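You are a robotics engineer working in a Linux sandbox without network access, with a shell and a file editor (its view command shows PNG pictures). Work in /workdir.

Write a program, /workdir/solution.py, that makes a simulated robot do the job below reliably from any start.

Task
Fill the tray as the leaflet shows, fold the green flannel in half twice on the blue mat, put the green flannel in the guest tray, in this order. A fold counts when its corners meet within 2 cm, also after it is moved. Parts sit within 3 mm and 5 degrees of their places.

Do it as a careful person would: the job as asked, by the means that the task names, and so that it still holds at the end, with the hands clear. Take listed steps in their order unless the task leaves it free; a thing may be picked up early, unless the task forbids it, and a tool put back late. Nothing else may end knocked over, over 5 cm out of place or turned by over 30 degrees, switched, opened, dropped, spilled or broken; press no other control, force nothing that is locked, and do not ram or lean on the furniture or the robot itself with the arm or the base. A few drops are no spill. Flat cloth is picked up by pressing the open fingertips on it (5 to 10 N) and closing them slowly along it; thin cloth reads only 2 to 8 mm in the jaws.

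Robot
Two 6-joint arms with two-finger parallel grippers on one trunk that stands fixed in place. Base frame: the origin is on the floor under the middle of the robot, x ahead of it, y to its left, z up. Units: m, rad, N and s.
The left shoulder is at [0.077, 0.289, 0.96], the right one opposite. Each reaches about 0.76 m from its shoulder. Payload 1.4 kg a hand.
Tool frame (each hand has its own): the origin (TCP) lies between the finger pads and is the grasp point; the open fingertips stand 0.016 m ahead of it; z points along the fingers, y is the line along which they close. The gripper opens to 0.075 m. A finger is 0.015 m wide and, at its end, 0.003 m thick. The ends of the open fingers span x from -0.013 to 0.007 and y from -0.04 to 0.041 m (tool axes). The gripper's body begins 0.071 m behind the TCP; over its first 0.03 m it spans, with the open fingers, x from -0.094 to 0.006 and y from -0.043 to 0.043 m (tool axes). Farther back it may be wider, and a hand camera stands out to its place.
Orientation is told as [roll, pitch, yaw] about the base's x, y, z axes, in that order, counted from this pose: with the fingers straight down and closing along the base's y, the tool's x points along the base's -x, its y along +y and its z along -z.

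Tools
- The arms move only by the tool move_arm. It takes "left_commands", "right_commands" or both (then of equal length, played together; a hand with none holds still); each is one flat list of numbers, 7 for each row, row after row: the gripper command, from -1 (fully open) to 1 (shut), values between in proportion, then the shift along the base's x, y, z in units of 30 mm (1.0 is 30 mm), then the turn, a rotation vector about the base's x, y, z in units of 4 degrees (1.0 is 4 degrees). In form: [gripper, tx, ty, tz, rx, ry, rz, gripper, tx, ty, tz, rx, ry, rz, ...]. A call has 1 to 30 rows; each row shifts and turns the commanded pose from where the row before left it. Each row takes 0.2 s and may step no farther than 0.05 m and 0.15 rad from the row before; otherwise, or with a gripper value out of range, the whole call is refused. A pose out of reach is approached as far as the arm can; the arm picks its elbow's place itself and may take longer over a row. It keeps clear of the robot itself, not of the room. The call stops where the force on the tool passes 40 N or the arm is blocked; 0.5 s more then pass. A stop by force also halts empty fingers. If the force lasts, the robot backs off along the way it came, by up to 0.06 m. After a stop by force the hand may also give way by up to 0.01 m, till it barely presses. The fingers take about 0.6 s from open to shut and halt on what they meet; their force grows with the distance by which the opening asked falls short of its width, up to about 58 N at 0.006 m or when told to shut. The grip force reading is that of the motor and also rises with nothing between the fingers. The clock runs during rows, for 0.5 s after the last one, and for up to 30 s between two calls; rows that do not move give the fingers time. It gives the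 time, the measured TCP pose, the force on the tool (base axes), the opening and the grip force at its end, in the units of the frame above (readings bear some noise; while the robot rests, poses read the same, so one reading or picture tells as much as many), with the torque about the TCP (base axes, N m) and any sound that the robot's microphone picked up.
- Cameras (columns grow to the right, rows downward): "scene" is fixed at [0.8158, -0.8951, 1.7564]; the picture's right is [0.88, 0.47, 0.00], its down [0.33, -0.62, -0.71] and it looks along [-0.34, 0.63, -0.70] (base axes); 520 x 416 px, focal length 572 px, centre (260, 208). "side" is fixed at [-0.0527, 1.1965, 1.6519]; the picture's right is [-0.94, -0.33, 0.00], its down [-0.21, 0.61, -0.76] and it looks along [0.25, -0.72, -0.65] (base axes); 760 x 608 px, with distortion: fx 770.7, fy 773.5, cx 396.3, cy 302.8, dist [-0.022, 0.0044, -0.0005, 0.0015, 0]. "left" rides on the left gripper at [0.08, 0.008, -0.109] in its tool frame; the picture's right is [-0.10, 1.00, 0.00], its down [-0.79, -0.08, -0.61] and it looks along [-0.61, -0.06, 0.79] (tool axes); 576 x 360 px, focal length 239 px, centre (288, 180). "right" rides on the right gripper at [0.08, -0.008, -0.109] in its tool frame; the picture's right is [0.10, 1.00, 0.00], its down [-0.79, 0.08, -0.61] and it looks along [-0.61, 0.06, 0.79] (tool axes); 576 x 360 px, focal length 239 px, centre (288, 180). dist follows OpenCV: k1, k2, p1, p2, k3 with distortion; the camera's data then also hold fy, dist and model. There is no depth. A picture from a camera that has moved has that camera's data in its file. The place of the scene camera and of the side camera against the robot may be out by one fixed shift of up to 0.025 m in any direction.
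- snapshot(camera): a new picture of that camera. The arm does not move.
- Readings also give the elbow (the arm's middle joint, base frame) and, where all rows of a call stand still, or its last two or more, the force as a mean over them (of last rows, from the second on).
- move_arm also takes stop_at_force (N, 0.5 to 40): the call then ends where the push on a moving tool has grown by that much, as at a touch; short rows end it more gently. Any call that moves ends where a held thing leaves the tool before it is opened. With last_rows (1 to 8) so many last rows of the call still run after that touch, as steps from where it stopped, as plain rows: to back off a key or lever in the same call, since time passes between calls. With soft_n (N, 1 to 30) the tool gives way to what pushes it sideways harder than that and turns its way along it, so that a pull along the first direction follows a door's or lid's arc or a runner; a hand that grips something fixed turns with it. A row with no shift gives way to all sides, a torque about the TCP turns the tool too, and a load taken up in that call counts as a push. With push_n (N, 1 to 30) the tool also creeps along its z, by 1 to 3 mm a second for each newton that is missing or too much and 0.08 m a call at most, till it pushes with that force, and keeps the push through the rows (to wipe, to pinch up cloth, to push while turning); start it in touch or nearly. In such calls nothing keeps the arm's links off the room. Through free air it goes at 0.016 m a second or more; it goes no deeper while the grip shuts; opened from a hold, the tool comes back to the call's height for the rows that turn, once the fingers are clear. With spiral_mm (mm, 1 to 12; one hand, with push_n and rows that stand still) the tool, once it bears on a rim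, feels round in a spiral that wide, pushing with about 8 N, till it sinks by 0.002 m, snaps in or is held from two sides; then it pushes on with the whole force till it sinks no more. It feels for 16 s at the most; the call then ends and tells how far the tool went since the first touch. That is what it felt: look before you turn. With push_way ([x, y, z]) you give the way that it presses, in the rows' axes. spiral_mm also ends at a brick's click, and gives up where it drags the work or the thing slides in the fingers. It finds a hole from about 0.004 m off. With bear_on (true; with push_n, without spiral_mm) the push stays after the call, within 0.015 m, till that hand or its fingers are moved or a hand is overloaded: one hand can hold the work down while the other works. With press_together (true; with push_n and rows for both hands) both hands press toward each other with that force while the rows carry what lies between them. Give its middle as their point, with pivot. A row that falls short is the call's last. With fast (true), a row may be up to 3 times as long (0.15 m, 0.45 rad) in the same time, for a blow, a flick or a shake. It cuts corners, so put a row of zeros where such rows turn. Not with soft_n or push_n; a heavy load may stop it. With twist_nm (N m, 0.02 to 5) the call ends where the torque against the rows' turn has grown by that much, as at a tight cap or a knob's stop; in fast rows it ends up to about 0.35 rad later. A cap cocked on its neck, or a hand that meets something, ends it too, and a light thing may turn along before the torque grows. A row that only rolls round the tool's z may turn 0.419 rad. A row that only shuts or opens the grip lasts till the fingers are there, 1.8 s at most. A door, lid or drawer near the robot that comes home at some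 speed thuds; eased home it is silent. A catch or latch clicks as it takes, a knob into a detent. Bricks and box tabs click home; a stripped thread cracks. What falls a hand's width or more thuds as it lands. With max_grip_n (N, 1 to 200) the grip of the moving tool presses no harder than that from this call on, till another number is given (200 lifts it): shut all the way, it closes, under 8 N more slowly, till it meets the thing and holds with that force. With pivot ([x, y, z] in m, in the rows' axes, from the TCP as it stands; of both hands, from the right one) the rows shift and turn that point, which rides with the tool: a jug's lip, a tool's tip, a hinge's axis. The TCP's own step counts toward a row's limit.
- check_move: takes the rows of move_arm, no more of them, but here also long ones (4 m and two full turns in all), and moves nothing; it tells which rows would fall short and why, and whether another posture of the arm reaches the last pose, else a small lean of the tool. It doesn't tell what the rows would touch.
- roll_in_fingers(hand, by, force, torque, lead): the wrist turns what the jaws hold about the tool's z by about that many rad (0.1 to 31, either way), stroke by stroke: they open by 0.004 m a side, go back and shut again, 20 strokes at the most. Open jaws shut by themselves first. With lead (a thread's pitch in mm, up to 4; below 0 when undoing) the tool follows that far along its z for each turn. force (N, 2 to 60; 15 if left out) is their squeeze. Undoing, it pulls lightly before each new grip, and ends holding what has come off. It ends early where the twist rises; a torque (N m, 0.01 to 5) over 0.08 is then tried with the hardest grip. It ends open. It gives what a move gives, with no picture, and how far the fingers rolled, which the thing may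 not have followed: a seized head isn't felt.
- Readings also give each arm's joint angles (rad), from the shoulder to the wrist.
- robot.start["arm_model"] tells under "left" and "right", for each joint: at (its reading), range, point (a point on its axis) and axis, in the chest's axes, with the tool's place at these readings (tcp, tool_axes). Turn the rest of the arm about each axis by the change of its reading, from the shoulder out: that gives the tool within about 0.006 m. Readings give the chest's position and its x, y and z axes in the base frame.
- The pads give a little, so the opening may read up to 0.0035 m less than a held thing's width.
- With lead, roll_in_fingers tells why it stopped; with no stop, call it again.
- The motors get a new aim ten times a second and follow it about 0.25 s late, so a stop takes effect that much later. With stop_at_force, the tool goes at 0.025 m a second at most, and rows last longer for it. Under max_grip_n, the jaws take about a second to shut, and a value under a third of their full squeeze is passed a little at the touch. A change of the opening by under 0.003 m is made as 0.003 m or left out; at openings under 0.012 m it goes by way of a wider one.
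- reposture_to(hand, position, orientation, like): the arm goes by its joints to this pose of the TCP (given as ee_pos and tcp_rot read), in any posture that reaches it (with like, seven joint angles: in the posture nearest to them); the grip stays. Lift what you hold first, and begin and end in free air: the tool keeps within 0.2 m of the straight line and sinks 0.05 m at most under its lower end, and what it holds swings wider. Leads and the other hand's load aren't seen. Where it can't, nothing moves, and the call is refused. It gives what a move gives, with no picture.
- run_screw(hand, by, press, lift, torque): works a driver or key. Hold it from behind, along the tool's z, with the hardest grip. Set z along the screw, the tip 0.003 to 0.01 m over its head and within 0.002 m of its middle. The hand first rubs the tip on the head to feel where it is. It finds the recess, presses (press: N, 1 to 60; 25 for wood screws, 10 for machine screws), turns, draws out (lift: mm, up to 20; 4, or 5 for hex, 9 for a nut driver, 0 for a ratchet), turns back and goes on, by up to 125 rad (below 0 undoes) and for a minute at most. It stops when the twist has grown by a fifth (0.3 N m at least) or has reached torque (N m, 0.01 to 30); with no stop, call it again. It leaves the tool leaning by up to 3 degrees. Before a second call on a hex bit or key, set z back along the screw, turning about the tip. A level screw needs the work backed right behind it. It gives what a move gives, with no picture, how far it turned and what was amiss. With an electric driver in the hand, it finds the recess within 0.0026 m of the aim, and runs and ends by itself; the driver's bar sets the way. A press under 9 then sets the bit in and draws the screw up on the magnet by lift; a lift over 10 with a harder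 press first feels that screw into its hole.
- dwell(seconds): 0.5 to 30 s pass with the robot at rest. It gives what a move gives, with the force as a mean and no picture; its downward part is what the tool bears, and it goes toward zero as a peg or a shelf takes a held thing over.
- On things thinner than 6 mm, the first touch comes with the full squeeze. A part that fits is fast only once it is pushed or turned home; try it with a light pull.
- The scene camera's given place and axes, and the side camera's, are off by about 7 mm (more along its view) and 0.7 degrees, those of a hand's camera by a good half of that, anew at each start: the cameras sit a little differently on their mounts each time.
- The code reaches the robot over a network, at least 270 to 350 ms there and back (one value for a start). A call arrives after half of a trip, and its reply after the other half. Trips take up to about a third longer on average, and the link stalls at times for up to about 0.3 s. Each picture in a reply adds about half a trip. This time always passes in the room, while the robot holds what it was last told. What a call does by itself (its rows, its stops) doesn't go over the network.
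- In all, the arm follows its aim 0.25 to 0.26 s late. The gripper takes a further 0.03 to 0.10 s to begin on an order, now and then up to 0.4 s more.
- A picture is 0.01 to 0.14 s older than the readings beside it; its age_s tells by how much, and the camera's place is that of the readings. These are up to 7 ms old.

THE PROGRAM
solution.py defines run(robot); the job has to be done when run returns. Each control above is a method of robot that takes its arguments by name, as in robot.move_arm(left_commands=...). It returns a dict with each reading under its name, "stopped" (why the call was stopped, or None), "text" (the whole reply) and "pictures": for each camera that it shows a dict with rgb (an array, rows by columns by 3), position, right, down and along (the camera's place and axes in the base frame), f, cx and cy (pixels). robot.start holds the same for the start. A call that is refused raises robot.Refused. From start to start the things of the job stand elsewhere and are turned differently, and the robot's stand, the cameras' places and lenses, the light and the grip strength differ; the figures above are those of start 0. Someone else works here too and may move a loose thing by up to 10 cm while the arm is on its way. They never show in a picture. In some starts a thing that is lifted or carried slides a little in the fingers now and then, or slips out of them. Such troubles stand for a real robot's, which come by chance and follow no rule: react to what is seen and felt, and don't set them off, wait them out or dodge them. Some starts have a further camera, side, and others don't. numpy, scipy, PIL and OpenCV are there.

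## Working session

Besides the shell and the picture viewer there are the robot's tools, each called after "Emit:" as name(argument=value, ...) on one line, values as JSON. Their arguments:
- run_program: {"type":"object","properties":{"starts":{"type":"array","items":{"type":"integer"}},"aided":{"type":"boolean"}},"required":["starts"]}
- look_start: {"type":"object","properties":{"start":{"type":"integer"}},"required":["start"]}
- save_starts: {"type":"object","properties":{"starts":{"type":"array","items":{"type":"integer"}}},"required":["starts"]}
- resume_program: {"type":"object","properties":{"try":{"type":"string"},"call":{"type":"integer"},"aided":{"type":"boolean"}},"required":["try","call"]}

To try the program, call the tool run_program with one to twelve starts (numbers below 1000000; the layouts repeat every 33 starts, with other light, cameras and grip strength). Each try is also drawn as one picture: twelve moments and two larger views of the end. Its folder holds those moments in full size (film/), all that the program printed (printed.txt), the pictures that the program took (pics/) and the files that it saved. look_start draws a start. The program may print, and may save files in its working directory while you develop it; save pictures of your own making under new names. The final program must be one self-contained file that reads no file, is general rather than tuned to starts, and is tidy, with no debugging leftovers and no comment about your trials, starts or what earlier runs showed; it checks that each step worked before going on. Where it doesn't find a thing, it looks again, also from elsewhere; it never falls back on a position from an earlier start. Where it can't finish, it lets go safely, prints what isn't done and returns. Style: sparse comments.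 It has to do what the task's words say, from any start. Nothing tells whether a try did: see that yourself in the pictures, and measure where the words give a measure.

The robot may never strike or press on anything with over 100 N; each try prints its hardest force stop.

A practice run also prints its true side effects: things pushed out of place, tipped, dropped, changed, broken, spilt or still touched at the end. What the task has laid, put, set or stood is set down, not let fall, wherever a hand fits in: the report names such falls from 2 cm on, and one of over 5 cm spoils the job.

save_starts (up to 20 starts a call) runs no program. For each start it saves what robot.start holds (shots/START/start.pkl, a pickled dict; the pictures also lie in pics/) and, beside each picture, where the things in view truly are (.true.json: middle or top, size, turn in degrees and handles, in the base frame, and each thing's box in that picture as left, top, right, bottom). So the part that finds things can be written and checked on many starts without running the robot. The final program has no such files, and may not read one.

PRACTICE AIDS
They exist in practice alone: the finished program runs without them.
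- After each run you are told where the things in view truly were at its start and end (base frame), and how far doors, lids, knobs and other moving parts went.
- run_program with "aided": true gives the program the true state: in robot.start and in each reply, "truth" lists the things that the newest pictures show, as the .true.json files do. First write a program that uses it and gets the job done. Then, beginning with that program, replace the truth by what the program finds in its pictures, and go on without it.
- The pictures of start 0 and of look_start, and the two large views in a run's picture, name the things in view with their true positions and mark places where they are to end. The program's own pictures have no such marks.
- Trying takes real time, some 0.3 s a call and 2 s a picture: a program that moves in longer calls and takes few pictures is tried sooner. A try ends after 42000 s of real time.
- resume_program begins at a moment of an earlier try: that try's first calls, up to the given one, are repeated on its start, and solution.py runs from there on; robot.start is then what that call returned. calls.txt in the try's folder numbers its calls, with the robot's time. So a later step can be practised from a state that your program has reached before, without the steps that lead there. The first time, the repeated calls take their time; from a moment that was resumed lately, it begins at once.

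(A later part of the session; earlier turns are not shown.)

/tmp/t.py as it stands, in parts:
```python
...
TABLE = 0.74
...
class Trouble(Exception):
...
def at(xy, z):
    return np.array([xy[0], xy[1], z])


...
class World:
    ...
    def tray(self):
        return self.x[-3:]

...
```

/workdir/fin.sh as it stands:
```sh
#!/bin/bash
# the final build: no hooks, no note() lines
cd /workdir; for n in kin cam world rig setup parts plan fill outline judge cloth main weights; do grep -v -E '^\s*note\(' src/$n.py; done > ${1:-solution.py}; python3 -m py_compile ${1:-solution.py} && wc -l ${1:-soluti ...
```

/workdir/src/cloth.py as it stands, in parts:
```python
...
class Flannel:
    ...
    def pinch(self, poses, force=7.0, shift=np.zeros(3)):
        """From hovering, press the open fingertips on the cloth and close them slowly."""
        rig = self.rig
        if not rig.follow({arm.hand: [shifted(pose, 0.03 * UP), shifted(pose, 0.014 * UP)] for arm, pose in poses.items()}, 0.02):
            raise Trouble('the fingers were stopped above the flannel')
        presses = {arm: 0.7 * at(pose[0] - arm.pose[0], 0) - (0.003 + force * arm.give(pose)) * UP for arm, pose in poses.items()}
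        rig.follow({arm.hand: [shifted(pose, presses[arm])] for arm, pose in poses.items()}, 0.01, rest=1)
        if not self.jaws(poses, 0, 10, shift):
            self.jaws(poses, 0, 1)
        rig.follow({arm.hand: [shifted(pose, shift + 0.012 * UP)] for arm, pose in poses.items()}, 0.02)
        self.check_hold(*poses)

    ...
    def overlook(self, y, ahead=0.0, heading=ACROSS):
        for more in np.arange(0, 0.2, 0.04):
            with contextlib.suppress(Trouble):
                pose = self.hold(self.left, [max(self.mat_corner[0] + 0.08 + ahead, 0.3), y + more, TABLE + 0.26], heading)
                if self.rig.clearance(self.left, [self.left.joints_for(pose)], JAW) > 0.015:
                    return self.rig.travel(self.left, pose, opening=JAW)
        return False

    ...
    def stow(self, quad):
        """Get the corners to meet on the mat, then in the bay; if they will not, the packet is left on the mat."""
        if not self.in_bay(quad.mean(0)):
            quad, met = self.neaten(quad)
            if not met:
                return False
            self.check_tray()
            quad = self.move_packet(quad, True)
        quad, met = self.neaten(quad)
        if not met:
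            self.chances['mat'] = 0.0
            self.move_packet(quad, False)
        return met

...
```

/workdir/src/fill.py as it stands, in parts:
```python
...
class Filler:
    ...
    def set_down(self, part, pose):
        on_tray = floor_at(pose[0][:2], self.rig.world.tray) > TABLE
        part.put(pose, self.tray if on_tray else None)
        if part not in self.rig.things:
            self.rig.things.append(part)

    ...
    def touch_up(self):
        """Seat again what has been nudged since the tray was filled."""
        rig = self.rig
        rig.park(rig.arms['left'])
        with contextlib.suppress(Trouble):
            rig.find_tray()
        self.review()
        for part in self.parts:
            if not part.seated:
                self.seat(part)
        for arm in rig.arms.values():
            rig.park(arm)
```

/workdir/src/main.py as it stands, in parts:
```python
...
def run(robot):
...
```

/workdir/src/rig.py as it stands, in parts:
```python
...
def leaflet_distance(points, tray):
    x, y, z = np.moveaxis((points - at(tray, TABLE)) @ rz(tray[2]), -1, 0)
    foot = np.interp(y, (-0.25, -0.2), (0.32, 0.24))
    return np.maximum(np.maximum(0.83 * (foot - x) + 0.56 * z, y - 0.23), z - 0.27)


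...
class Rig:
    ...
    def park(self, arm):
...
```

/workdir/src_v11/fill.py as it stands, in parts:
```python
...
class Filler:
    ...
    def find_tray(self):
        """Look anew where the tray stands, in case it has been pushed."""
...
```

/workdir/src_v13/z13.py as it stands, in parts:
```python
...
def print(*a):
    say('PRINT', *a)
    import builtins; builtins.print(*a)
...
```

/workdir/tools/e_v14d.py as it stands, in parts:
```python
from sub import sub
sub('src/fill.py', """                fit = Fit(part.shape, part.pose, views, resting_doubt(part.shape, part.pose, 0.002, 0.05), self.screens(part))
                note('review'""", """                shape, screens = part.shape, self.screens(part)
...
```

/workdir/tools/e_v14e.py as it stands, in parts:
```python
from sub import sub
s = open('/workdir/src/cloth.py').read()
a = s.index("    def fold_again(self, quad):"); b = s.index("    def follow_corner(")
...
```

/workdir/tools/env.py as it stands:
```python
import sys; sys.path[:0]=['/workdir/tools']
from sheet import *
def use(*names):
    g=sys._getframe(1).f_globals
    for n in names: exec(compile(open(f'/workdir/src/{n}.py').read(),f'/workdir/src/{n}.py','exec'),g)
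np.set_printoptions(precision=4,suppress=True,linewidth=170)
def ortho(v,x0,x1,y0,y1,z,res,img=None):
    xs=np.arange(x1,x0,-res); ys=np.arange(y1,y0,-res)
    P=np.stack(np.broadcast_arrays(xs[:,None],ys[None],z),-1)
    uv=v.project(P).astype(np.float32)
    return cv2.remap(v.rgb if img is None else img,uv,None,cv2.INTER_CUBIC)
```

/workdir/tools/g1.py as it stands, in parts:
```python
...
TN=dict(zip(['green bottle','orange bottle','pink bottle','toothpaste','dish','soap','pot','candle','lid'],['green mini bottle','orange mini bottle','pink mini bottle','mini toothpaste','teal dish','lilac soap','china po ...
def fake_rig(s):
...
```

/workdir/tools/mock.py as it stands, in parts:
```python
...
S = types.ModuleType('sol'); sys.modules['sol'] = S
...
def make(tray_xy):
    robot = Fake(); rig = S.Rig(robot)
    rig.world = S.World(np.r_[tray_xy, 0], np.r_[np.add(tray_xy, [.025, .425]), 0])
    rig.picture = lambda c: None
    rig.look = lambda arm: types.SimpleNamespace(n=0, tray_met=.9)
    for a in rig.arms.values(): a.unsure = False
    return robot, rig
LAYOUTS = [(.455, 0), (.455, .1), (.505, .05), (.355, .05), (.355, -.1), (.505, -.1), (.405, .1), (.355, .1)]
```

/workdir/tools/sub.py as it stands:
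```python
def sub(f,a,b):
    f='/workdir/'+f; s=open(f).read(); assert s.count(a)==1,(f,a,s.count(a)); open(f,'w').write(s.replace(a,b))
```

```bash
cd /workdir/tools && cat > e_v14f.py <<'EOF'
from sub import sub
sub('src/fill.py', """        rig = self.rig
        rig.park(rig.arms['left'])
        with contextlib.suppress(Trouble):
            rig.find_tray()
""", """        with contextlib.suppress(Trouble):
            self.rig.find_tray()
""")
sub('src/fill.py', """        for arm in rig.arms.values():
            rig.park(arm)
""", """        for arm in self.rig.arms.values():
            self.rig.park(arm)
""")
sub('src/cloth.py', """            self.check_tray()
""", """            self.rig.park(self.left)
            self.check_tray()
""")
EOF
python e_v14f.py; cd ..; ./fin.sh; cat > tools/m12.py <<'EOF'
from mock import *
robot, rig = make(LAYOUTS[0])
S.Rig = lambda r: rig; S.get_bearings = lambda rig: 0
class Fit:
    def __init__(s, shape, guess, views, *a): s.pose = guess; s.met = s.merit = .8; s.seen = 2; s.spread = np.eye(6) * 1e-6
S.Fit = Fit; S.best_of = lambda shape, views, poses, *a: poses
def fill(self):
    for p in self.parts: self.set_down(p, p.seat); p.seated = p.name != 'soap'
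def bad(self): raise S.Trouble('x')
def fs(self): self.check_tray(); self.stowed = True; self.chances = dict(a=1)
for a, b in ((fill, fs), (fill, lambda s: 0), (fill, bad), (bad, fs)):
    S.Filler.fill, S.Flannel.fold_and_stow = a, b; S.run(robot); print('--', rig.lowest, robot.t)
S.get_bearings = bad; S.run(robot)
EOF
cd tools; python m12.py | cut -c1-200; cd ..; diff src_v13/parts.py src/parts.py; cat src/plan.py
```

```text
3347 solution.py
Done.
-- 0.74 72.7
Not done: the soap is not in its place; the flannel does not lie folded in the tray.
-- 0.74 76.39999999999999
Stopped: x.
Not done: the soap is not in its place; the flannel does not lie folded in the tray.
-- 0.74 80.09999999999998
Tray: x.
Tray: x.
Tray: x.
Not done: the green bottle is not in its place; the orange bottle is not in its place; the pink bottle is not in its place; the toothpaste is not in its place; the pot is not in its place; the dish is
-- 0.74 91.59999999999995
Stopped: x.
Not done: the tray is not filled; the flannel does not lie folded in the tray.
206c206
<         self.met, self.colour, self.seen, self.sights = 0.0, 0.0, 0.0, []
---
>         self.met = self.outline_met = self.colour = self.seen = 0.0
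219c219
<         self.sights, self.spread = sights, np.linalg.inv(J.T * weight @ J + info)
---
>         self.spread = np.linalg.inv(J.T * weight @ J + info)
221c221,222
<         self.met = np.mean(trust * np.exp(-(miss / 1.0) ** 2))
---
>         hits, on_outline = trust * np.exp(-miss ** 2), np.concatenate([sight.pieces >= 0 for sight in sights])
>         self.met, self.outline_met = hits.mean(), hits @ on_outline / max(on_outline.sum(), 1)
341c342
<     for spot in likely_spots(lump, views, spots, screens):
---
>     for spot in likely_spots(shape if shape is POT else lump, views, spots, screens):
344a346,366
> 
> 
> def hollowness(pose, views):
>     """Positive if the pot's top looks like a mouth, darker than its rim; negative if it is as even as a base."""
>     total = 0.0
>     for view in views:
>         frontal = unit(view.pose[0] - carry(pose, POT.height * UP)) @ pose[1][:, 2]
>         inside, rim = (view.project(carry(pose, ring(44.6, radius))) for radius in (12, 22.7))
>         if frontal > 0.2 and view.sees(rim).all():
>             contrast = np.abs(np.log(sample(view.light, inside) / sample(view.light, rim).mean())).mean()
>             total += frontal * min(contrast - 0.18, 0.18)
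>     return total
> 
> 
> def right_way_round(shape, fit, views, screens):
>     """Of a lying pot or candle, whose ends look alike: this fit, or the one with the ends swapped."""
>     middle = carry(fit.pose, shape.middle)
>     R = turn(np.pi * unit(cross(fit.pose[1][:, 2], UP))) @ fit.pose[1]
>     swapped = middle - R @ shape.middle, R
>     fits = [Fit(shape, pose, views, free_doubt(shape, pose, 0.002, 0.1), screens, (4, 3, 3)) for pose in (fit.pose, swapped)]
>     return max(fits, key=lambda each: each.outline_met + 3 * hollowness(each.pose, views) * (shape is POT))


# ---------------------------------------------------------------- choosing grips

PAD = 0.008
IN_BAY = [(-0.037, 0), (-0.012, 0.04), (-0.012, -0.04), (-0.087, 0)]
BESIDE_TRAY = [(x, y) for x in (-0.08, 0.0, 0.08) for y in (-0.19, -0.28)]


class Grip:
    """A way to hold a part: the pads' point on it (mm), the hand's heading, the width, how far to open to let go, and how it slips then."""

    def __init__(self, point, heading, width, play=10, cost=0.0, seats=True, pad=PAD, spare=18, slip=(0, 0)):
        self.point, self.heading, self.width, self.play = np.array(point) / 1000, heading, width / 1000, play / 1000
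        self.cost, self.seats, self.pad, self.slip = cost, seats, pad, np.array(slip) / 1000
        self.wide = min(self.width + spare / 1000, JAW)

    def hold(self, lean):
        """The tool's pose in the part's frame."""
        R = tool_rot(self.heading, lean)
        return self.point - self.pad * R[:, 2], R


class Part(Thing):
    """A thing with its place on its host: the point in the host's frame, and how deep it is sunk there."""

    def __init__(self, name, shape, grips, squeeze, host, place, sunk):
        super().__init__(name, shape)
        self.grips, self.squeeze, self.host, self.place, self.sunk = grips, squeeze, host, np.array(place), sunk
        self.lifted = self.seated = False
        self.placings, self.alarms, self.yaw_doubt = 0, 0, 0.1

    @property
    def seat(self):
        return compose(self.host.pose, (self.place, rz(np.pi / 2 * isinstance(self.host, Fixtures))))

    @property
    def top(self):
        return carry(self.pose, self.shape.points)[:, 2].max()

    def copies(self, pose):
        """The poses that look the same; a lying tube may also roll a little in the grip."""
        count = 24 if self.shape.is_round else 2
        rolls = (0.0, -0.15, 0.15) if self.shape is TUBE and has_fallen(pose) else (0.0,)
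        return [(pose[0], pose[1] @ rz(2 * np.pi * k / count + roll)) for k in range(count) for roll in rolls]


def kit(tray):
    """The parts in the leaflet's order."""
    square = np.pi / 2
    by_body = [Grip((0, 0, 49), 0, 29.8), Grip((0, 0, 76), 0, 20.6, cost=0.3), Grip((0, 0, 45), 0, 29.8, cost=0.4, seats=False, pad=0.011, spare=9)]
    parts = [Part(f'{colour} bottle', bottle(colour), by_body, 25, tray, at(hole, HOLE_FLOOR), TRAY_HIGH - HOLE_FLOOR)
             for colour, (hole, _) in zip(('green', 'orange', 'pink'), HOLES)]
    grips = [Grip((0, 0, 56), square, 24.5), Grip((0, 0, 52), 0, 16), Grip((0, 0, 70), square, 26, cost=0.3), Grip((0, 0, 68), 0, 11, cost=0.3),
             Grip((0, 0, 15), square, 23.4, cost=0.1, seats=False), Grip((0, 0, 48), square, 24.5, cost=0.2, seats=False, pad=0.0135, spare=10)]
    tube = Part('toothpaste', TUBE, grips, 20, tray, at(HOLES[3][0], TUBE_FLOOR), TRAY_HIGH - TUBE_FLOOR)
    pot = Part('pot', POT, [Grip((0, 0, 34), 0, 48)], 25, tray, at(POT_SEAT, POT_FLOOR), TRAY_HIGH - POT_FLOOR)
    grips = [Grip((0, 0, 16), 0, 54, 7, seats=False), Grip((37.5, 0, 19.6), square, 3, 11, 0.2), Grip((-37.5, 0, 19.6), square, 3, 11, 0.2),
             Grip((0, 25.5, 19.6), 0, 3, 11, 0.2), Grip((0, -25.5, 19.6), 0, 3, 11, 0.2)]
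    dish = Part('dish', DISH, grips, 40, tray, at(DISH_SEAT, DISH_FLOOR), TRAY_HIGH - DISH_FLOOR)
    candle = Part('candle', CANDLE, [Grip((0, 0, 27), 0, 37.6)], 15, pot, (0, 0, 0.005), 0.04)
    grips = [Grip((0, 0, 18), square, 58, 5, slip=(-0.7, 0.6)), Grip((0, 0, 18), 0, 36, 5, 0.1),
             Grip((0, 0, 24), square, 58, 5, 0.4, slip=(0.9, 0)), Grip((0, 0, 24), 0, 36, 5, 0.4)]
    soap = Part('soap', SOAP, grips, 15, dish, (0, 0, 0.0045), 0.013)
    lid = Part('lid', LID, [Grip((0, 0, 24), 0, 15.2)], 20, pot, (0, 0, 0.0389), 0.0059)
    return parts + [tube, pot, dish, candle, soap, lid]


def has_fallen(pose):
    return bool(tilt_of(pose) > 0.55)


def tipped(shape, pose, spin):
    """The pose, tipped by a rotation vector over its lowest edge."""
    offsets = shape.points @ pose[1].T
    edge = offsets[(offsets @ turn(spin)[2]).argmin()]
    return pose[0] + edge - turn(spin) @ edge, turn(spin) @ pose[1]


class Move:
    """One lift: which arm holds the part how, the copies of its pose at both ends, and how well that suits."""

    def __init__(self, arm, grip, lean, start, goal, merit, seats):
        self.arm, self.grip, self.lean, self.hold = arm, grip, lean, grip.hold(lean)
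        self.start, self.goal, self.merit, self.seats = start, goal, merit, seats
        self.rest = goal


class Planner:
    def __init__(self, rig, part):
        self.rig, self.part = rig, part
        leans = range(-22, 24) if has_fallen(part.pose) else range(-6, 12)
        self.ways = list(itertools.product(rig.arms.values(), part.grips, np.array(leans) / 10))
        self.margin = -0.001 if has_fallen(part.pose) else 0.002
        self.known = {}

    def ease(self, arm, tool, opening, taking):
        """From 0 to 1: how freely the hand can come straight down to this pose."""
        rig, part = self.rig, self.part
        if slack(ik(arm.hand, tool)) < -0.15:
            return 0.0
        qs = [arm.joints_for(shifted(tool, z * UP)) for z in (0, 0.007, 0.03, 0.06)]
        loose = min(min(map(slack, qs[:3])) - 0.04, slack(qs[3]) - 0.01) / 0.1
        if loose <= 0 or rig.clearance(arm, qs[:1], opening, TABLE, (part, part.host), False) < self.margin:
            return 0.0
        if taking and rig.clearance(arm, qs[:1], opening, TABLE, (part,), False) < 0:
            return 0.0
        room = (rig.clearance(arm, qs[1:], opening, TABLE, (part, part.host), False) - self.margin) / 0.009
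        sight = carry(tool, np.linspace([0.08, 0, -0.109], [0, 0, PAD], 12))
        hidden = taking and any(thing.distance(sight).min() < 0.002 for thing in rig.things if thing not in (part, part.host))
        return max(0.0, min(loose, room, 1.0)) * (0.6 if hidden else 1.0)

    def choices(self, way, pose):
        """The pose's copies with the most that each could be worth, the best first."""
        key = way, pose[0].tobytes(), pose[1].tobytes()
            arm, grip, lean = way
            hold, choices = grip.hold(lean), [(0.0, None)]
            for copy_ in self.part.copies(pose):
                p, R = compose(copy_, hold)
                twist, slant = abs(wrap(bearing(R[:, 1]) - np.pi / 2 - facing(arm.hand, p))), np.arctan2(-R[2, 0], -R[2, 2])
                if twist < 2.2 and abs(R[2, 1]) < 0.45 and -1.2 < slant < 1.4:
                    choices.append(((1 - 0.1 * twist - abs(R[2, 1])) * (1 - grip.cost - 0.3 * abs(slant - 0.3)), copy_))
            self.known[key] = sorted(choices, key=lambda choice: -choice[0])

    def best_copy(self, way, pose, taking):
        key = way, pose[0].tobytes(), pose[1].tobytes(), taking
            arm, grip, lean = way
            best = 0.0, None
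            for most, copy_ in self.choices(way, pose):
                if most > best[0]:
                    ease = self.ease(arm, compose(copy_, grip.hold(lean)), grip.wide if taking else grip.width + grip.play, taking)
                    best = max(best, (most * ease, copy_), key=lambda pair: pair[0])
            self.known[key] = best

    def move(self, start, goal, seats, least=0.0):
        """The best single lift between two poses, if it is better than that. A squat part may be left to tip upright."""
        best = None
        may_tip = has_fallen(start) and not has_fallen(goal) and self.part.shape.height < 0.05
        for way in sorted(self.ways, key=lambda way: -self.choices(way, start)[0][0]):
            arm, grip, lean = way
            for spared in np.sign(lean) * np.array([0.0, 0.2, 0.4] if may_tip else [0.0]):
                eased = arm, grip, lean - spared
                if seats and not grip.seats or self.choices(way, start)[0][0] <= least or self.choices(eased, goal)[0][0] <= least:
                    continue
                ease, first = self.best_copy(way, start, True)
                other, last = self.best_copy(eased, goal, False) if ease > least else (0.0, None)
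                if min(ease, other) * (1 - abs(spared)) > least:
                    least = min(ease, other) * (1 - abs(spared))
                    best = Move(*way, first, last, least, seats)
                    best.goal = tipped(self.part.shape, last, spared * compose(last, best.hold)[1][:, 1])
        return best

    def stops(self, attitude):
        """Poses in the tray's bay, for a fallen part also beside the tray, where it can be set down to be taken anew."""
        shape, tray = self.part.shape, self.rig.world.tray
        yaws = np.arange(12) * np.pi / 6 if attitude[2, 2] < 1 else np.arange(1 if shape.is_round else 8) * np.pi / 8
        for offset, yaw in itertools.product(IN_BAY + BESIDE_TRAY * has_fallen(self.part.pose), yaws):
            xy = carry(flat_pose(tray), at(offset, 0))[:2]
            stop = resting(shape, at(xy, floor_at(xy, tray)), rz(yaw) @ attitude)
            outline = carry(stop, shape.points[::3])
            if all(thing.distance(outline).min() > 0.02 for thing in self.rig.things if thing is not self.part):
                yield stop

    def to_stop(self, start, least=0.0):
        best = None
        for stop in self.stops(np.eye(3)):
            best = self.move(start, stop, False, best.merit + 0.02 if best else least) or best
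        return best

    def onward(self, start, least=0.0):
        """The lift to the seat; for a fallen part, the one that stands it up."""
        return self.to_stop(start, least) if has_fallen(start) else self.move(start, self.part.seat, True, least)

    def first_move(self, wary=True):
        """That lift, or else one to a stop from where it goes better."""
        start = self.part.pose
        best = self.onward(start)
        if best and (best.merit > (0.15 if has_fallen(start) else 0.35) or not wary):
            return best
        least = 1.6 * best.merit if best else 0.0
        for stop in self.stops(start[1] if has_fallen(start) else np.eye(3)):
            there = self.move(start, stop, False, least)
            onward = there and self.onward(stop, least)
            if onward:
                best, least = there, min(there.merit, onward.merit) + 0.02
        return best
```

```bash
cd /workdir/tools && cat > w20.py <<'EOF'
from g1 import *
rows = []
for s in range(33):
    rig, T = fake_rig(s)
    for n, tn in TN.items():
        c = at(T[tn]['centre'], TABLE); rows.append((round(float(leaflet_distance(c, rig.world.tray)), 3), n, s, (c[:2] - rig.world.tray[:2]).round(3).tolist()))
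print(sorted(rows)[:5]); print(sorted(r for r in rows if r[1] == 'pot')[:4])
print({k: v for k, v in T.items() if 'leaf' in k}, rig.world.tray)
EOF
python w20.py | cut -c1-700
```

```text
[(0.016, 'toothpaste', 31, [0.221, -0.03]), (0.017, 'orange bottle', 24, [0.219, -0.187]), (0.022, 'pink bottle', 26, [0.213, -0.117]), (0.022, 'toothpaste', 0, [0.213, -0.148]), (0.025, 'green bottle', 0, [0.21, -0.061])]
[(0.105, 'pot', 4, [0.146, -0.22]), (0.126, 'pot', 19, [0.16, -0.245]), (0.137, 'pot', 21, [0.139, -0.24]), (0.166, 'pot', 8, [0.04, -0.157])]
{} [0.455 0.05  0.   ]
```

```bash
cd /workdir && sed -i 's/^TIME_LIMIT, CLOCK_LIMIT = .*/TIME_LIMIT, CLOCK_LIMIT = 11000, 15500/' src/rig.py && ./fin.sh && python tools/unused.py solution.py && rm -rf src_v14 && cp -r src src_v14 && cp solution.py final_v14_test.py && grep -n "note(" solution.py | head -3
```

```text
3347 solution.py
def run 2966
local best_of score 1369
default never overridden watching off_axis 1035
longest line 159
```

Emit:
run_program(starts=[265,264,267,270,273,276,279,282,285,288,291,294], aided=false)

```text
start 265: the program ran to its end; ended at 1567 s after 780 calls; force stops 0; side effects: none; picture: runs/060_start265/film.png
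truly, at the start (base frame, m): green mini bottle middle [0.536, -0.273, 0.781], turned -89.0 degrees; orange mini bottle middle [0.63, -0.428, 0.781], turned -82.0 degrees; pink mini bottle middle [0.675, -0.314, 0.781], turned 114.0 degrees; mini toothpaste middle [0.674, -0.256, 0.782], turned -103.0 degrees; teal dish middle [0.369, -0.289, 0.749], turned 71.0 degrees; lilac soap middle [0.467, -0.291, 0.751], turned -112.0 degrees; china pot middle [0.523, -0.386, 0.762], turned 83.0 degrees; red votive candle middle [0.706, -0.375, 0.754], turned -124.0 degrees; bamboo lid middle [0.424, -0.379, 0.753], turned 77.0 degrees; green flannel middle [0.526, 0.249, 0.764], its own corners [[0.609, 0.267, 0.748], [0.528, 0.223, 0.743], [0.589, 0.216, 0.75], [0.437, 0.372, 0.743]], 21% lying open; blue mat top [0.53, 0.325, 0.74], turned 90.0 degrees; guest tray top [0.448, -0.1, 0.748], turned -90.0 degrees; guest tray middle [0.505, -0.1, 0.754], turned -90.0 degrees
truly, at the end (base frame, m): green mini bottle middle [0.644, -0.021, 0.789], turned -58.0 degrees; orange mini bottle middle [0.645, -0.074, 0.789], turned -52.0 degrees; pink mini bottle middle [0.643, -0.126, 0.789], turned 99.0 degrees; mini toothpaste middle [0.644, -0.177, 0.794], turned -90.0 degrees; teal dish middle [0.586, -0.051, 0.769], turned 91.0 degrees; lilac soap middle [0.586, -0.051, 0.776], turned -89.0 degrees; china pot middle [0.585, -0.156, 0.776], turned 113.0 degrees; red votive candle middle [0.586, -0.155, 0.773], turned -107.0 degrees; bamboo lid middle [0.585, -0.156, 0.806], turned 107.0 degrees; green flannel middle [0.451, -0.099, 0.76], its own corners [[0.38, -0.028, 0.771], [0.374, -0.027, 0.751], [0.368, -0.029, 0.756], [0.365, -0.031, 0.761]], 26% lying open;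 blue mat top [0.53, 0.325, 0.74], turned 90.0 degrees; guest tray top [0.448, -0.1, 0.748], turned -90.0 degrees; folded pink t-shirt middle [0.496, 0.711, 0.79], turned -90.0 degrees; folded cream t-shirt middle [0.499, 0.704, 0.77], turned -89.0 degrees; folded blue t-shirt middle [0.503, 0.708, 0.75], turned -91.0 degrees
Done.

start 264: the program ran to its end; ended at 1814 s after 813 calls; force stops 1, the hardest at 40 N; side effects: none; picture: runs/060_start264/film.png
truly, at the start (base frame, m): green mini bottle middle [0.665, -0.061, 0.781], turned 22.0 degrees; orange mini bottle middle [0.614, -0.189, 0.781], turned -105.0 degrees; pink mini bottle middle [0.569, -0.277, 0.781], turned 121.0 degrees; mini toothpaste middle [0.668, -0.148, 0.782], turned 118.0 degrees; teal dish middle [0.326, -0.172, 0.749], turned -90.0 degrees; lilac soap middle [0.413, -0.186, 0.751], turned -32.0 degrees; china pot middle [0.439, -0.294, 0.762], turned -32.0 degrees; red votive candle middle [0.5, -0.188, 0.754], turned 49.0 degrees; bamboo lid middle [0.354, -0.287, 0.753], turned 105.0 degrees; green flannel middle [0.51, 0.286, 0.764], its own corners [[0.596, 0.283, 0.748], [0.507, 0.253, 0.743], [0.554, 0.227, 0.76], [0.446, 0.427, 0.744]], 22% lying open; blue mat top [0.48, 0.425, 0.74], turned 90.0 degrees; guest tray top [0.398, 0.0, 0.748], turned -90.0 degrees; guest tray middle [0.455, 0.0, 0.754], turned -90.0 degrees
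truly, at the end (base frame, m): green mini bottle middle [0.593, 0.078, 0.789], turned 38.0 degrees; orange mini bottle middle [0.595, 0.027, 0.789], turned -74.0 degrees; pink mini bottle middle [0.595, -0.026, 0.789], turned 166.0 degrees; mini toothpaste middle [0.593, -0.077, 0.794], turned 88.0 degrees; teal dish middle [0.537, 0.049, 0.769], turned -89.0 degrees; lilac soap middle [0.537, 0.049, 0.776], turned -90.0 degrees; china pot middle [0.536, -0.055, 0.776], turned -29.0 degrees; red votive candle middle [0.534, -0.054, 0.773], turned 34.0 degrees; bamboo lid middle [0.537, -0.054, 0.806], turned 135.0 degrees; green flannel middle [0.394, -0.004, 0.76], its own corners [[0.322, 0.079, 0.756], [0.328, 0.082, 0.764], [0.339, 0.08, 0.771], [0.324, 0.076, 0.751]], 26% lying open; blue mat top [0.48, 0.425, 0.74], turned 90.0 degrees; guest tray top [0.398, 0.0, 0.748], turned -90.0 degrees; folded pink t-shirt middle [0.446, 0.811, 0.79], turned -90.0 degrees; folded cream t-shirt middle [0.449, 0.804, 0.77], turned -89.0 degrees; folded blue t-shirt middle [0.453, 0.808, 0.75], turned -91.0 degrees
Done.

start 267: the program ran to its end; ended at 1480 s after 680 calls; force stops 0; side effects: none; picture: runs/060_start267/film.png
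truly, at the start (base frame, m): green mini bottle middle [0.484, -0.226, 0.781], turned -106.0 degrees; orange mini bottle middle [0.643, -0.179, 0.781], turned -116.0 degrees; pink mini bottle middle [0.521, -0.284, 0.781], turned 127.0 degrees; mini toothpaste middle [0.503, -0.145, 0.782], turned 132.0 degrees; teal dish middle [0.284, -0.184, 0.749], turned 84.0 degrees; lilac soap middle [0.408, -0.198, 0.751], turned 70.0 degrees; china pot middle [0.403, -0.285, 0.762], turned 55.0 degrees; red votive candle middle [0.594, -0.28, 0.754], turned -142.0 degrees; bamboo lid middle [0.311, -0.315, 0.753], turned 77.0 degrees; green flannel middle [0.446, 0.345, 0.764], its own corners [[0.556, 0.386, 0.745], [0.446, 0.31, 0.744], [0.504, 0.294, 0.744], [0.371, 0.486, 0.749]], 23% lying open; blue mat top [0.48, 0.425, 0.74], turned 90.0 degrees; guest tray top [0.398, 0.0, 0.748], turned -90.0 degrees; guest tray middle [0.455, 0.0, 0.754], turned -90.0 degrees
truly, at the end (base frame, m): green mini bottle middle [0.594, 0.079, 0.789], turned -91.0 degrees; orange mini bottle middle [0.593, 0.027, 0.789], turned -101.0 degrees; pink mini bottle middle [0.593, -0.026, 0.789], turned 142.0 degrees; mini toothpaste middle [0.595, -0.077, 0.794], turned 88.0 degrees; teal dish middle [0.538, 0.049, 0.769], turned 90.0 degrees; lilac soap middle [0.537, 0.049, 0.776], turned 88.0 degrees; china pot middle [0.536, -0.055, 0.776], turned 71.0 degrees; red votive candle middle [0.535, -0.055, 0.773], turned -126.0 degrees; bamboo lid middle [0.536, -0.055, 0.806], turned 57.0 degrees; green flannel middle [0.396, -0.006, 0.761], its own corners [[0.314, 0.068, 0.757], [0.322, 0.067, 0.751], [0.328, 0.07, 0.773], [0.325, 0.071, 0.762]], 26% lying open; blue mat top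 [0.48, 0.425, 0.74], turned 90.0 degrees; guest tray top [0.398, 0.0, 0.748], turned -90.0 degrees; folded pink t-shirt middle [0.446, 0.811, 0.79], turned -90.0 degrees; folded cream t-shirt middle [0.449, 0.804, 0.77], turned -89.0 degrees; folded blue t-shirt middle [0.453, 0.808, 0.75], turned -91.0 degrees
Done.

start 270: the program ran to its end; ended at 4642 s after 1823 calls; force stops 0; side effects: none; picture: runs/060_start270/film.png
truly, at the start (base frame, m): green mini bottle middle [0.584, -0.289, 0.781], turned 81.0 degrees; orange mini bottle middle [0.463, -0.328, 0.781], turned -167.0 degrees; pink mini bottle middle [0.676, -0.307, 0.781], turned -47.0 degrees; mini toothpaste middle [0.614, -0.229, 0.782], turned 120.0 degrees; teal dish middle [0.321, -0.23, 0.749], turned -81.0 degrees; lilac soap middle [0.412, -0.238, 0.751], turned -70.0 degrees; china pot middle [0.397, -0.338, 0.762], turned 24.0 degrees; red votive candle middle [0.525, -0.236, 0.754], turned 26.0 degrees; bamboo lid middle [0.319, -0.365, 0.753], turned 104.0 degrees; green flannel middle [0.557, 0.279, 0.763], its own corners [[0.635, 0.363, 0.745], [0.57, 0.247, 0.744], [0.623, 0.244, 0.748], [0.446, 0.385, 0.743]], 24% lying open; blue mat top [0.48, 0.375, 0.74], turned 90.0 degrees; guest tray top [0.398, -0.05, 0.748], turned -90.0 degrees; guest tray middle [0.455, -0.05, 0.754], turned -90.0 degrees
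truly, at the end (base frame, m): green mini bottle middle [0.594, 0.029, 0.789], turned 127.0 degrees; orange mini bottle middle [0.594, -0.023, 0.789], turned -152.0 degrees; pink mini bottle middle [0.595, -0.075, 0.789], turned -31.0 degrees; mini toothpaste middle [0.593, -0.129, 0.794], turned 90.0 degrees; teal dish middle [0.535, -0.001, 0.769], turned -90.0 degrees; lilac soap middle [0.536, -0.002, 0.776], turned -90.0 degrees; china pot middle [0.537, -0.105, 0.776], turned 24.0 degrees; red votive candle middle [0.537, -0.104, 0.773], turned 12.0 degrees; bamboo lid middle [0.537, -0.104, 0.806], turned 135.0 degrees; green flannel middle [0.391, -0.05, 0.76], its own corners [[0.332, 0.032, 0.772], [0.313, 0.028, 0.764], [0.322, 0.027, 0.757], [0.32, 0.027, 0.751]], 27% lying open; blue mat top [0.48, 0.375, 0.74], turned 90.0 degrees; guest tray top [0.398, -0.05, 0.748], turned -90.0 degrees; folded pink t-shirt middle [0.446, 0.761, 0.79], turned -90.0 degrees; folded cream t-shirt middle [0.449, 0.754, 0.77], turned -89.0 degrees; folded blue t-shirt middle [0.453, 0.758, 0.75], turned -91.0 degrees; blue bath cup middle [0.325, 0.915, 0.756], turned 90.0 degrees
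Done.

start 273: the program ran to its end; ended at 4100 s after 1653 calls; force stops 3, the hardest at 40 N; side effects: none; picture: runs/060_start273/film.png
truly, at the start (base frame, m): green mini bottle middle [0.587, -0.152, 0.781], turned 86.0 degrees; orange mini bottle middle [0.507, -0.269, 0.781], turned -39.0 degrees; pink mini bottle middle [0.686, -0.29, 0.781], turned 153.0 degrees; mini toothpaste middle [0.521, -0.18, 0.782], turned -87.0 degrees; teal dish middle [0.597, -0.236, 0.749], turned 178.0 degrees; lilac soap middle [0.39, -0.162, 0.751], turned -15.0 degrees; china pot middle [0.37, -0.289, 0.762], turned -177.0 degrees; red votive candle middle [0.446, -0.256, 0.754], turned 76.0 degrees; bamboo lid middle [0.301, -0.207, 0.753], turned -108.0 degrees; green flannel middle [0.425, 0.26, 0.763], its own corners [[0.536, 0.303, 0.745], [0.425, 0.225, 0.743], [0.467, 0.199, 0.762], [0.366, 0.398, 0.743]], 24% lying open; blue mat top [0.43, 0.425, 0.74], turned 90.0 degrees; guest tray top [0.348, 0.0, 0.748], turned -90.0 degrees; guest tray middle [0.405, 0.0, 0.754], turned -90.0 degrees
truly, at the end (base frame, m): green mini bottle middle [0.543, 0.078, 0.789], turned 130.0 degrees; orange mini bottle middle [0.543, 0.027, 0.789], turned 6.0 degrees; pink mini bottle middle [0.545, -0.025, 0.789], turned -177.0 degrees; mini toothpaste middle [0.544, -0.078, 0.794], turned -91.0 degrees; teal dish middle [0.487, 0.05, 0.769], turned -90.0 degrees; lilac soap middle [0.486, 0.049, 0.776], turned -90.0 degrees; china pot middle [0.486, -0.056, 0.776], turned -177.0 degrees; red votive candle middle [0.485, -0.056, 0.773], turned 76.0 degrees; bamboo lid middle [0.487, -0.057, 0.806], turned -108.0 degrees; green flannel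 middle [0.349, 0.0, 0.76], its own corners [[0.289, 0.076, 0.77], [0.28, 0.081, 0.751], [0.274, 0.081, 0.757], [0.27, 0.077, 0.761]], 27% lying open; blue mat top [0.43, 0.425, 0.74], turned 90.0 degrees; guest tray top [0.348, 0.0, 0.748], turned -90.0 degrees; folded pink t-shirt middle [0.396, 0.811, 0.79], turned -90.0 degrees; folded cream t-shirt middle [0.399, 0.804, 0.77], turned -89.0 degrees; folded blue t-shirt middle [0.403, 0.808, 0.75], turned -91.0 degrees
Flannel: the left hand cannot pinch the flannel where it lies; trying again.
Flannel: the left hand cannot pinch the flannel where it lies; trying again.
Done.

start 276: the program ran to its end; ended at 3578 s after 1399 calls; force stops 0; side effects: none; picture: runs/060_start276/film.png
truly, at the start (base frame, m): green mini bottle middle [0.662, -0.234, 0.781], turned 101.0 degrees; orange mini bottle middle [0.652, -0.401, 0.781], turned 58.0 degrees; pink mini bottle middle [0.419, -0.261, 0.781], turned -14.0 degrees; mini toothpaste middle [0.638, -0.32, 0.782], turned -108.0 degrees; teal dish middle [0.34, -0.301, 0.749], turned -118.0 degrees; lilac soap middle [0.525, -0.303, 0.751], turned 129.0 degrees; china pot middle [0.424, -0.345, 0.762], turned -96.0 degrees; red votive candle middle [0.583, -0.392, 0.754], turned 95.0 degrees; bamboo lid middle [0.342, -0.4, 0.753], turned -4.0 degrees; green flannel middle [0.451, 0.213, 0.764], its own corners [[0.535, 0.236, 0.745], [0.454, 0.188, 0.743], [0.514, 0.18, 0.757], [0.36, 0.333, 0.743]], 21% lying open; blue mat top [0.48, 0.325, 0.74], turned 90.0 degrees; guest tray top [0.398, -0.1, 0.748], turned -90.0 degrees; guest tray middle [0.455, -0.1, 0.754], turned -90.0 degrees
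truly, at the end (base frame, m): green mini bottle middle [0.593, -0.021, 0.789], turned 131.0 degrees; orange mini bottle middle [0.594, -0.074, 0.789], turned 88.0 degrees; pink mini bottle middle [0.595, -0.125, 0.789], turned -12.0 degrees; mini toothpaste middle [0.594, -0.177, 0.794], turned -89.0 degrees; teal dish middle [0.536, -0.051, 0.769], turned -90.0 degrees; lilac soap middle [0.536, -0.052, 0.776], turned 89.0 degrees; china pot middle [0.536, -0.156, 0.776], turned -83.0 degrees; red votive candle middle [0.536, -0.155, 0.773], turned 110.0 degrees; bamboo lid middle [0.536, -0.155, 0.806], turned 25.0 degrees; green flannel middle [0.396, -0.098, 0.76], its own corners [[0.314, -0.03, 0.751], [0.312, -0.048, 0.776], [0.308, -0.042, 0.764], [0.303, -0.035, 0.755]], 27% lying open; blue mat top [0.48, 0.325, 0.74], turned 90.0 degrees; guest tray top [0.398, -0.1, 0.748], turned -90.0 degrees; folded pink t-shirt middle [0.446, 0.711, 0.79], turned -90.0 degrees; folded cream t-shirt middle [0.449, 0.704, 0.77], turned -89.0 degrees; folded blue t-shirt middle [0.453, 0.708, 0.75], turned -91.0 degrees; blue bath cup middle [0.325, 0.865, 0.756], turned 90.0 degrees
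Flannel: the lower half does not lie flat; trying again.
Done.

start 279: the program ran to its end; ended at 4922 s after 1964 calls; force stops 0; side effects: none; picture: runs/060_start279/film.png
truly, at the start (base frame, m): green mini bottle middle [0.448, -0.092, 0.781], turned -130.0 degrees; orange mini bottle middle [0.381, -0.175, 0.781], turned -68.0 degrees; pink mini bottle middle [0.194, -0.051, 0.781], turned -68.0 degrees; mini toothpaste middle [0.523, -0.159, 0.782], turned -101.0 degrees; teal dish middle [0.32, -0.084, 0.749], turned 1.0 degrees; lilac soap middle [0.201, -0.198, 0.751], turned -156.0 degrees; china pot middle [0.305, -0.204, 0.762], turned 17.0 degrees; red votive candle middle [0.515, -0.053, 0.754], turned -26.0 degrees; bamboo lid middle [0.22, -0.13, 0.753], turned 7.0 degrees; green flannel middle [0.456, 0.425, 0.765], its own corners [[0.562, 0.461, 0.744], [0.457, 0.39, 0.744], [0.496, 0.349, 0.746], [0.377, 0.564, 0.745]], 24% lying open; blue mat top [0.38, 0.525, 0.74], turned 90.0 degrees; guest tray top [0.298, 0.1, 0.748], turned -90.0 degrees; guest tray middle [0.355, 0.1, 0.754], turned -90.0 degrees; leaflet middle [0.717, 0.032, 0.873], turned -94.0 degrees
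truly, at the end (base frame, m): green mini bottle middle [0.494, 0.178, 0.789], turned -99.0 degrees; orange mini bottle middle [0.493, 0.127, 0.789], turned -38.0 degrees; pink mini bottle middle [0.493, 0.074, 0.789], turned -173.0 degrees; mini toothpaste middle [0.493, 0.023, 0.794], turned -88.0 degrees; teal dish middle [0.437, 0.15, 0.769], turned 90.0 degrees; lilac soap middle [0.435, 0.149, 0.776], turned -90.0 degrees; china pot middle [0.436, 0.045, 0.776], turned 34.0 degrees; bamboo lid middle [0.436, 0.045, 0.806], turned 81.0 degrees; green flannel middle [0.288, 0.104, 0.76], its own corners [[0.213, 0.179, 0.761], [0.211, 0.185, 0.753], [0.226, 0.189, 0.751], [0.217, 0.173, 0.77]], 26% lying open; blue mat top [0.38, 0.525, 0.74], turned 90.0 degrees; guest tray top [0.298, 0.1, 0.748], turned -90.0 degrees; folded pink t-shirt middle [0.345, 0.911, 0.79], turned -90.0 degrees; folded cream t-shirt middle [0.349, 0.904, 0.77], turned -89.0 degrees; folded blue t-shirt middle [0.352, 0.908, 0.75], turned -91.0 degrees
Flannel: the lower half does not lie flat; trying again.
Flannel: the lower half does not lie flat; trying again.
Flannel: the left hand cannot pinch the flannel where it lies; trying again.
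Flannel: the left hand cannot pinch the flannel where it lies; trying again.
Flannel: the left hand cannot pinch the flannel where it lies; trying again.
Flannel: the left hand cannot pinch the flannel where it lies; trying again.
Done.

start 282: the program ran to its end; ended at 1917 s after 828 calls; force stops 0; side effects: none; picture: runs/060_start282/film.png
truly, at the start (base frame, m): green mini bottle middle [0.362, -0.352, 0.781], turned -119.0 degrees; orange mini bottle middle [0.528, -0.388, 0.781], turned 168.0 degrees; pink mini bottle middle [0.501, -0.314, 0.781], turned 33.0 degrees; mini toothpaste middle [0.514, -0.245, 0.782], turned -159.0 degrees; teal dish middle [0.261, -0.274, 0.749], turned -111.0 degrees; lilac soap middle [0.588, -0.278, 0.751], turned 97.0 degrees; china pot middle [0.3, -0.433, 0.762], turned 31.0 degrees; red votive candle middle [0.619, -0.373, 0.754], turned 3.0 degrees; bamboo lid middle [0.389, -0.283, 0.753], turned -143.0 degrees; green flannel middle [0.48, 0.215, 0.763], its own corners [[0.553, 0.305, 0.744], [0.493, 0.182, 0.743], [0.546, 0.185, 0.751], [0.366, 0.314, 0.743]], 24% lying open; blue mat top [0.43, 0.325, 0.74], turned 90.0 degrees; guest tray top [0.348, -0.1, 0.748], turned -90.0 degrees; guest tray middle [0.405, -0.1, 0.754], turned -90.0 degrees
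truly, at the end (base frame, m): green mini bottle middle [0.543, -0.023, 0.789], turned -74.0 degrees; orange mini bottle middle [0.544, -0.075, 0.789], turned -178.0 degrees; pink mini bottle middle [0.544, -0.126, 0.789], turned 33.0 degrees; mini toothpaste middle [0.543, -0.177, 0.794], turned -91.0 degrees; teal dish middle [0.487, -0.052, 0.769], turned -90.0 degrees; lilac soap middle [0.485, -0.051, 0.776], turned 90.0 degrees; china pot middle [0.486, -0.155, 0.776], turned 76.0 degrees; red votive candle middle [0.486, -0.154, 0.773], turned 18.0 degrees; bamboo lid middle [0.486, -0.154, 0.806], turned -128.0 degrees; green flannel middle [0.342, -0.106, 0.76], its own corners [[0.265, -0.033, 0.761], [0.271, -0.026, 0.755], [0.277, -0.021, 0.751], [0.278, -0.024, 0.766]], 26% lying open; blue mat top [0.43, 0.325, 0.74], turned 90.0 degrees; guest tray top [0.348, -0.1, 0.748], turned -90.0 degrees; folded pink t-shirt middle [0.396, 0.711, 0.79], turned -90.0 degrees; folded cream t-shirt middle [0.399, 0.704, 0.77], turned -89.0 degrees; folded blue t-shirt middle [0.403, 0.708, 0.75], turned -91.0 degrees; blue bath cup middle [0.275, 0.865, 0.756], turned 90.0 degrees
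Done.

start 285: the program ran to its end; ended at 2590 s after 1069 calls; force stops 0; side effects: none; picture: runs/060_start285/film.png
truly, at the start (base frame, m): green mini bottle middle [0.418, -0.152, 0.781], turned 149.0 degrees; orange mini bottle middle [0.691, -0.219, 0.781], turned -23.0 degrees; pink mini bottle middle [0.532, -0.168, 0.781], turned 144.0 degrees; mini toothpaste middle [0.613, -0.107, 0.782], turned -53.0 degrees; teal dish middle [0.328, -0.13, 0.749], turned -71.0 degrees; lilac soap middle [0.501, -0.101, 0.751], turned 162.0 degrees; china pot middle [0.594, -0.19, 0.762], turned -179.0 degrees; red votive candle middle [0.541, -0.289, 0.754], turned 107.0 degrees; bamboo lid middle [0.332, -0.257, 0.753], turned -98.0 degrees; green flannel middle [0.555, 0.359, 0.762], its own corners [[0.671, 0.36, 0.743], [0.549, 0.329, 0.743], [0.594, 0.298, 0.767], [0.519, 0.506, 0.743]], 24% lying open; blue mat top [0.48, 0.475, 0.74], turned 90.0 degrees; guest tray top [0.398, 0.05, 0.748], turned -90.0 degrees; guest tray middle [0.455, 0.05, 0.754], turned -90.0 degrees
truly, at the end (base frame, m): green mini bottle middle [0.595, 0.129, 0.789], turned 179.0 degrees; orange mini bottle middle [0.594, 0.077, 0.789], turned 6.0 degrees; pink mini bottle middle [0.593, 0.025, 0.789], turned 159.0 degrees; mini toothpaste middle [0.593, -0.027, 0.794], turned -91.0 degrees; teal dish middle [0.535, 0.099, 0.769], turned -89.0 degrees; lilac soap middle [0.535, 0.099, 0.776], turned 90.0 degrees; china pot middle [0.536, -0.005, 0.776], turned -179.0 degrees; red votive candle middle [0.535, -0.004, 0.773], turned 122.0 degrees; bamboo lid middle [0.535, -0.004, 0.806], turned -83.0 degrees; green flannel middle [0.397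, 0.046, 0.76], its own corners [[0.309, 0.108, 0.757], [0.319, 0.112, 0.764], [0.326, 0.115, 0.77], [0.313, 0.109, 0.751]], 26% lying open; blue mat top [0.48, 0.475, 0.74], turned 90.0 degrees; guest tray top [0.398, 0.05, 0.748], turned -90.0 degrees; folded pink t-shirt middle [0.445, 0.861, 0.79], turned -90.0 degrees; folded cream t-shirt middle [0.449, 0.854, 0.77], turned -89.0 degrees; folded blue t-shirt middle [0.452, 0.858, 0.75], turned -91.0 degrees
Done.

start 288: the program ran to its end; ended at 4848 s after 1889 calls; force stops 0; side effects: none; picture: runs/060_start288/film.png
truly, at the start (base frame, m): green mini bottle middle [0.317, -0.366, 0.781], turned -18.0 degrees; orange mini bottle middle [0.724, -0.237, 0.781], turned -174.0 degrees; pink mini bottle middle [0.679, -0.355, 0.781], turned 17.0 degrees; mini toothpaste middle [0.648, -0.282, 0.782], turned -80.0 degrees; teal dish middle [0.351, -0.206, 0.749], turned -8.0 degrees; lilac soap middle [0.448, -0.254, 0.751], turned -58.0 degrees; china pot middle [0.476, -0.347, 0.762], turned 55.0 degrees; red votive candle middle [0.548, -0.242, 0.754], turned -113.0 degrees; bamboo lid middle [0.371, -0.286, 0.753], turned 93.0 degrees; green flannel middle [0.51, 0.26, 0.763], its own corners [[0.594, 0.293, 0.755], [0.521, 0.229, 0.743], [0.576, 0.223, 0.759], [0.397, 0.36, 0.743]], 23% lying open; blue mat top [0.53, 0.375, 0.74], turned 90.0 degrees; guest tray top [0.448, -0.05, 0.748], turned -90.0 degrees; guest tray middle [0.505, -0.05, 0.754], turned -90.0 degrees
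truly, at the end (base frame, m): green mini bottle middle [0.643, 0.029, 0.789], turned 58.0 degrees; orange mini bottle middle [0.645, -0.023, 0.789], turned -143.0 degrees; pink mini bottle middle [0.643, -0.075, 0.789], turned 33.0 degrees; mini toothpaste middle [0.644, -0.127, 0.794], turned -90.0 degrees; teal dish middle [0.584, -0.001, 0.769], turned -90.0 degrees; lilac soap middle [0.587, -0.003, 0.776], turned -90.0 degrees; china pot middle [0.586, -0.106, 0.776], turned 71.0 degrees; bamboo lid middle [0.585, -0.106, 0.806], turned 108.0 degrees; green flannel middle [0.447, -0.039, 0.763], its own corners [[0.354, 0.001, 0.767], [0.36, 0.0, 0.775], [0.359, 0.008, 0.758], [0.355, 0.005, 0.763]], 25% lying open; blue mat top [0.53, 0.375, 0.74], turned 90.0 degrees; guest tray top [0.448, -0.05, 0.748], turned -90.0 degrees; folded pink t-shirt middle [0.496, 0.761, 0.79], turned -90.0 degrees; folded cream t-shirt middle [0.499, 0.754, 0.77], turned -89.0 degrees; folded blue t-shirt middle [0.503, 0.758, 0.75], turned -91.0 degrees; blue bath cup middle [0.375, 0.915, 0.756], turned 90.0 degrees
Flannel: the flannel is not in the fingers; trying again.
Not done: the flannel's corners may be over 2 cm apart.

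start 291: the program ran to its end; ended at 3182 s after 1308 calls; force stops 0; side effects: none; picture: runs/060_start291/film.png
truly, at the start (base frame, m): green mini bottle middle [0.369, -0.141, 0.781], turned -86.0 degrees; orange mini bottle middle [0.456, -0.22, 0.781], turned -81.0 degrees; pink mini bottle middle [0.615, -0.047, 0.781], turned -59.0 degrees; mini toothpaste middle [0.502, -0.093, 0.782], turned 25.0 degrees; teal dish middle [0.268, -0.084, 0.749], turned -86.0 degrees; lilac soap middle [0.364, -0.084, 0.751], turned 11.0 degrees; china pot middle [0.363, -0.213, 0.762], turned -14.0 degrees; red votive candle middle [0.519, -0.161, 0.754], turned 90.0 degrees; bamboo lid middle [0.247, -0.189, 0.753], turned 98.0 degrees; green flannel middle [0.411, 0.392, 0.765], its own corners [[0.489, 0.431, 0.749], [0.426, 0.362, 0.744], [0.474, 0.364, 0.762], [0.29, 0.483, 0.744]], 22% lying open; blue mat top [0.43, 0.525, 0.74], turned 90.0 degrees; guest tray top [0.348, 0.1, 0.748], turned -90.0 degrees; guest tray middle [0.405, 0.1, 0.754], turned -90.0 degrees
truly, at the end (base frame, m): green mini bottle middle [0.544, 0.179, 0.789], turned -41.0 degrees; orange mini bottle middle [0.543, 0.126, 0.789], turned -52.0 degrees; pink mini bottle middle [0.544, 0.075, 0.789], turned -59.0 degrees; mini toothpaste middle [0.545, 0.023, 0.794], turned 88.0 degrees; teal dish middle [0.486, 0.149, 0.769], turned -88.0 degrees; lilac soap middle [0.487, 0.146, 0.776], turned 91.0 degrees; china pot middle [0.487, 0.045, 0.776], turned -14.0 degrees; red votive candle middle [0.485, 0.045, 0.773], turned 91.0 degrees; bamboo lid middle [0.486, 0.045, 0.806], turned 143.0 degrees; green flannel middle [0.344, 0.098, 0.76], its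 own corners [[0.278, 0.182, 0.751], [0.284, 0.179, 0.774], [0.279, 0.177, 0.763], [0.271, 0.182, 0.756]], 26% lying open; blue mat top [0.43, 0.525, 0.74], turned 90.0 degrees; guest tray top [0.348, 0.1, 0.748], turned -90.0 degrees; folded pink t-shirt middle [0.396, 0.911, 0.79], turned -90.0 degrees; folded cream t-shirt middle [0.399, 0.904, 0.77], turned -89.0 degrees
Flannel: the lower half does not lie flat; trying again.
Done.

start 294: the program ran to its end; ended at 3294 s after 1307 calls; force stops 0; side effects: none; picture: runs/060_start294/film.png
truly, at the start (base frame, m): green mini bottle middle [0.54, -0.191, 0.781], turned 6.0 degrees; orange mini bottle middle [0.652, -0.211, 0.781], turned -180.0 degrees; pink mini bottle middle [0.667, -0.308, 0.781], turned 117.0 degrees; mini toothpaste middle [0.446, -0.198, 0.782], turned -131.0 degrees; teal dish middle [0.545, -0.294, 0.749], turned -177.0 degrees; lilac soap middle [0.427, -0.27, 0.751], turned -101.0 degrees; china pot middle [0.349, -0.361, 0.762], turned 150.0 degrees; red votive candle middle [0.567, -0.365, 0.754], turned 149.0 degrees; bamboo lid middle [0.356, -0.279, 0.753], turned 114.0 degrees; green flannel middle [0.557, 0.307, 0.763], its own corners [[0.671, 0.331, 0.745], [0.552, 0.273, 0.743], [0.596, 0.244, 0.745], [0.51, 0.455, 0.743]], 23% lying open; blue mat top [0.53, 0.375, 0.74], turned 90.0 degrees; guest tray top [0.448, -0.05, 0.748], turned -90.0 degrees; guest tray middle [0.505, -0.05, 0.754], turned -90.0 degrees
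truly, at the end (base frame, m): green mini bottle middle [0.644, 0.029, 0.789], turned 21.0 degrees; orange mini bottle middle [0.645, -0.023, 0.789], turned -164.0 degrees; pink mini bottle middle [0.645, -0.075, 0.789], turned 132.0 degrees; mini toothpaste middle [0.645, -0.129, 0.794], turned -89.0 degrees; teal dish middle [0.586, -0.001, 0.769], turned -90.0 degrees; lilac soap middle [0.587, -0.001, 0.776], turned -90.0 degrees; china pot middle [0.586, -0.105, 0.776], turned -176.0 degrees; red votive candle middle [0.586, -0.104, 0.773], turned 166.0 degrees; bamboo lid middle [0.585, -0.105, 0.806], turned 129.0 degrees; green flannel middle [0.456, -0.065, 0.762], its own corners [[0.373, -0.007, 0.751], [0.378, 0.006, 0.753], [0.371, 0.007, 0.757], [0.375, -0.006, 0.775]], 26% lying open; blue mat top [0.53, 0.375, 0.74], turned 90.0 degrees; guest tray top [0.448, -0.05, 0.748], turned -90.0 degrees; folded pink t-shirt middle [0.496, 0.761, 0.79], turned -90.0 degrees; folded cream t-shirt middle [0.499, 0.754, 0.77], turned -89.0 degrees; folded blue t-shirt middle [0.503, 0.758, 0.75], turned -91.0 degrees; blue bath cup middle [0.375, 0.915, 0.756], turned 90.0 degrees
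Flannel: no corner of the flannel came free; trying again.
Done.
```

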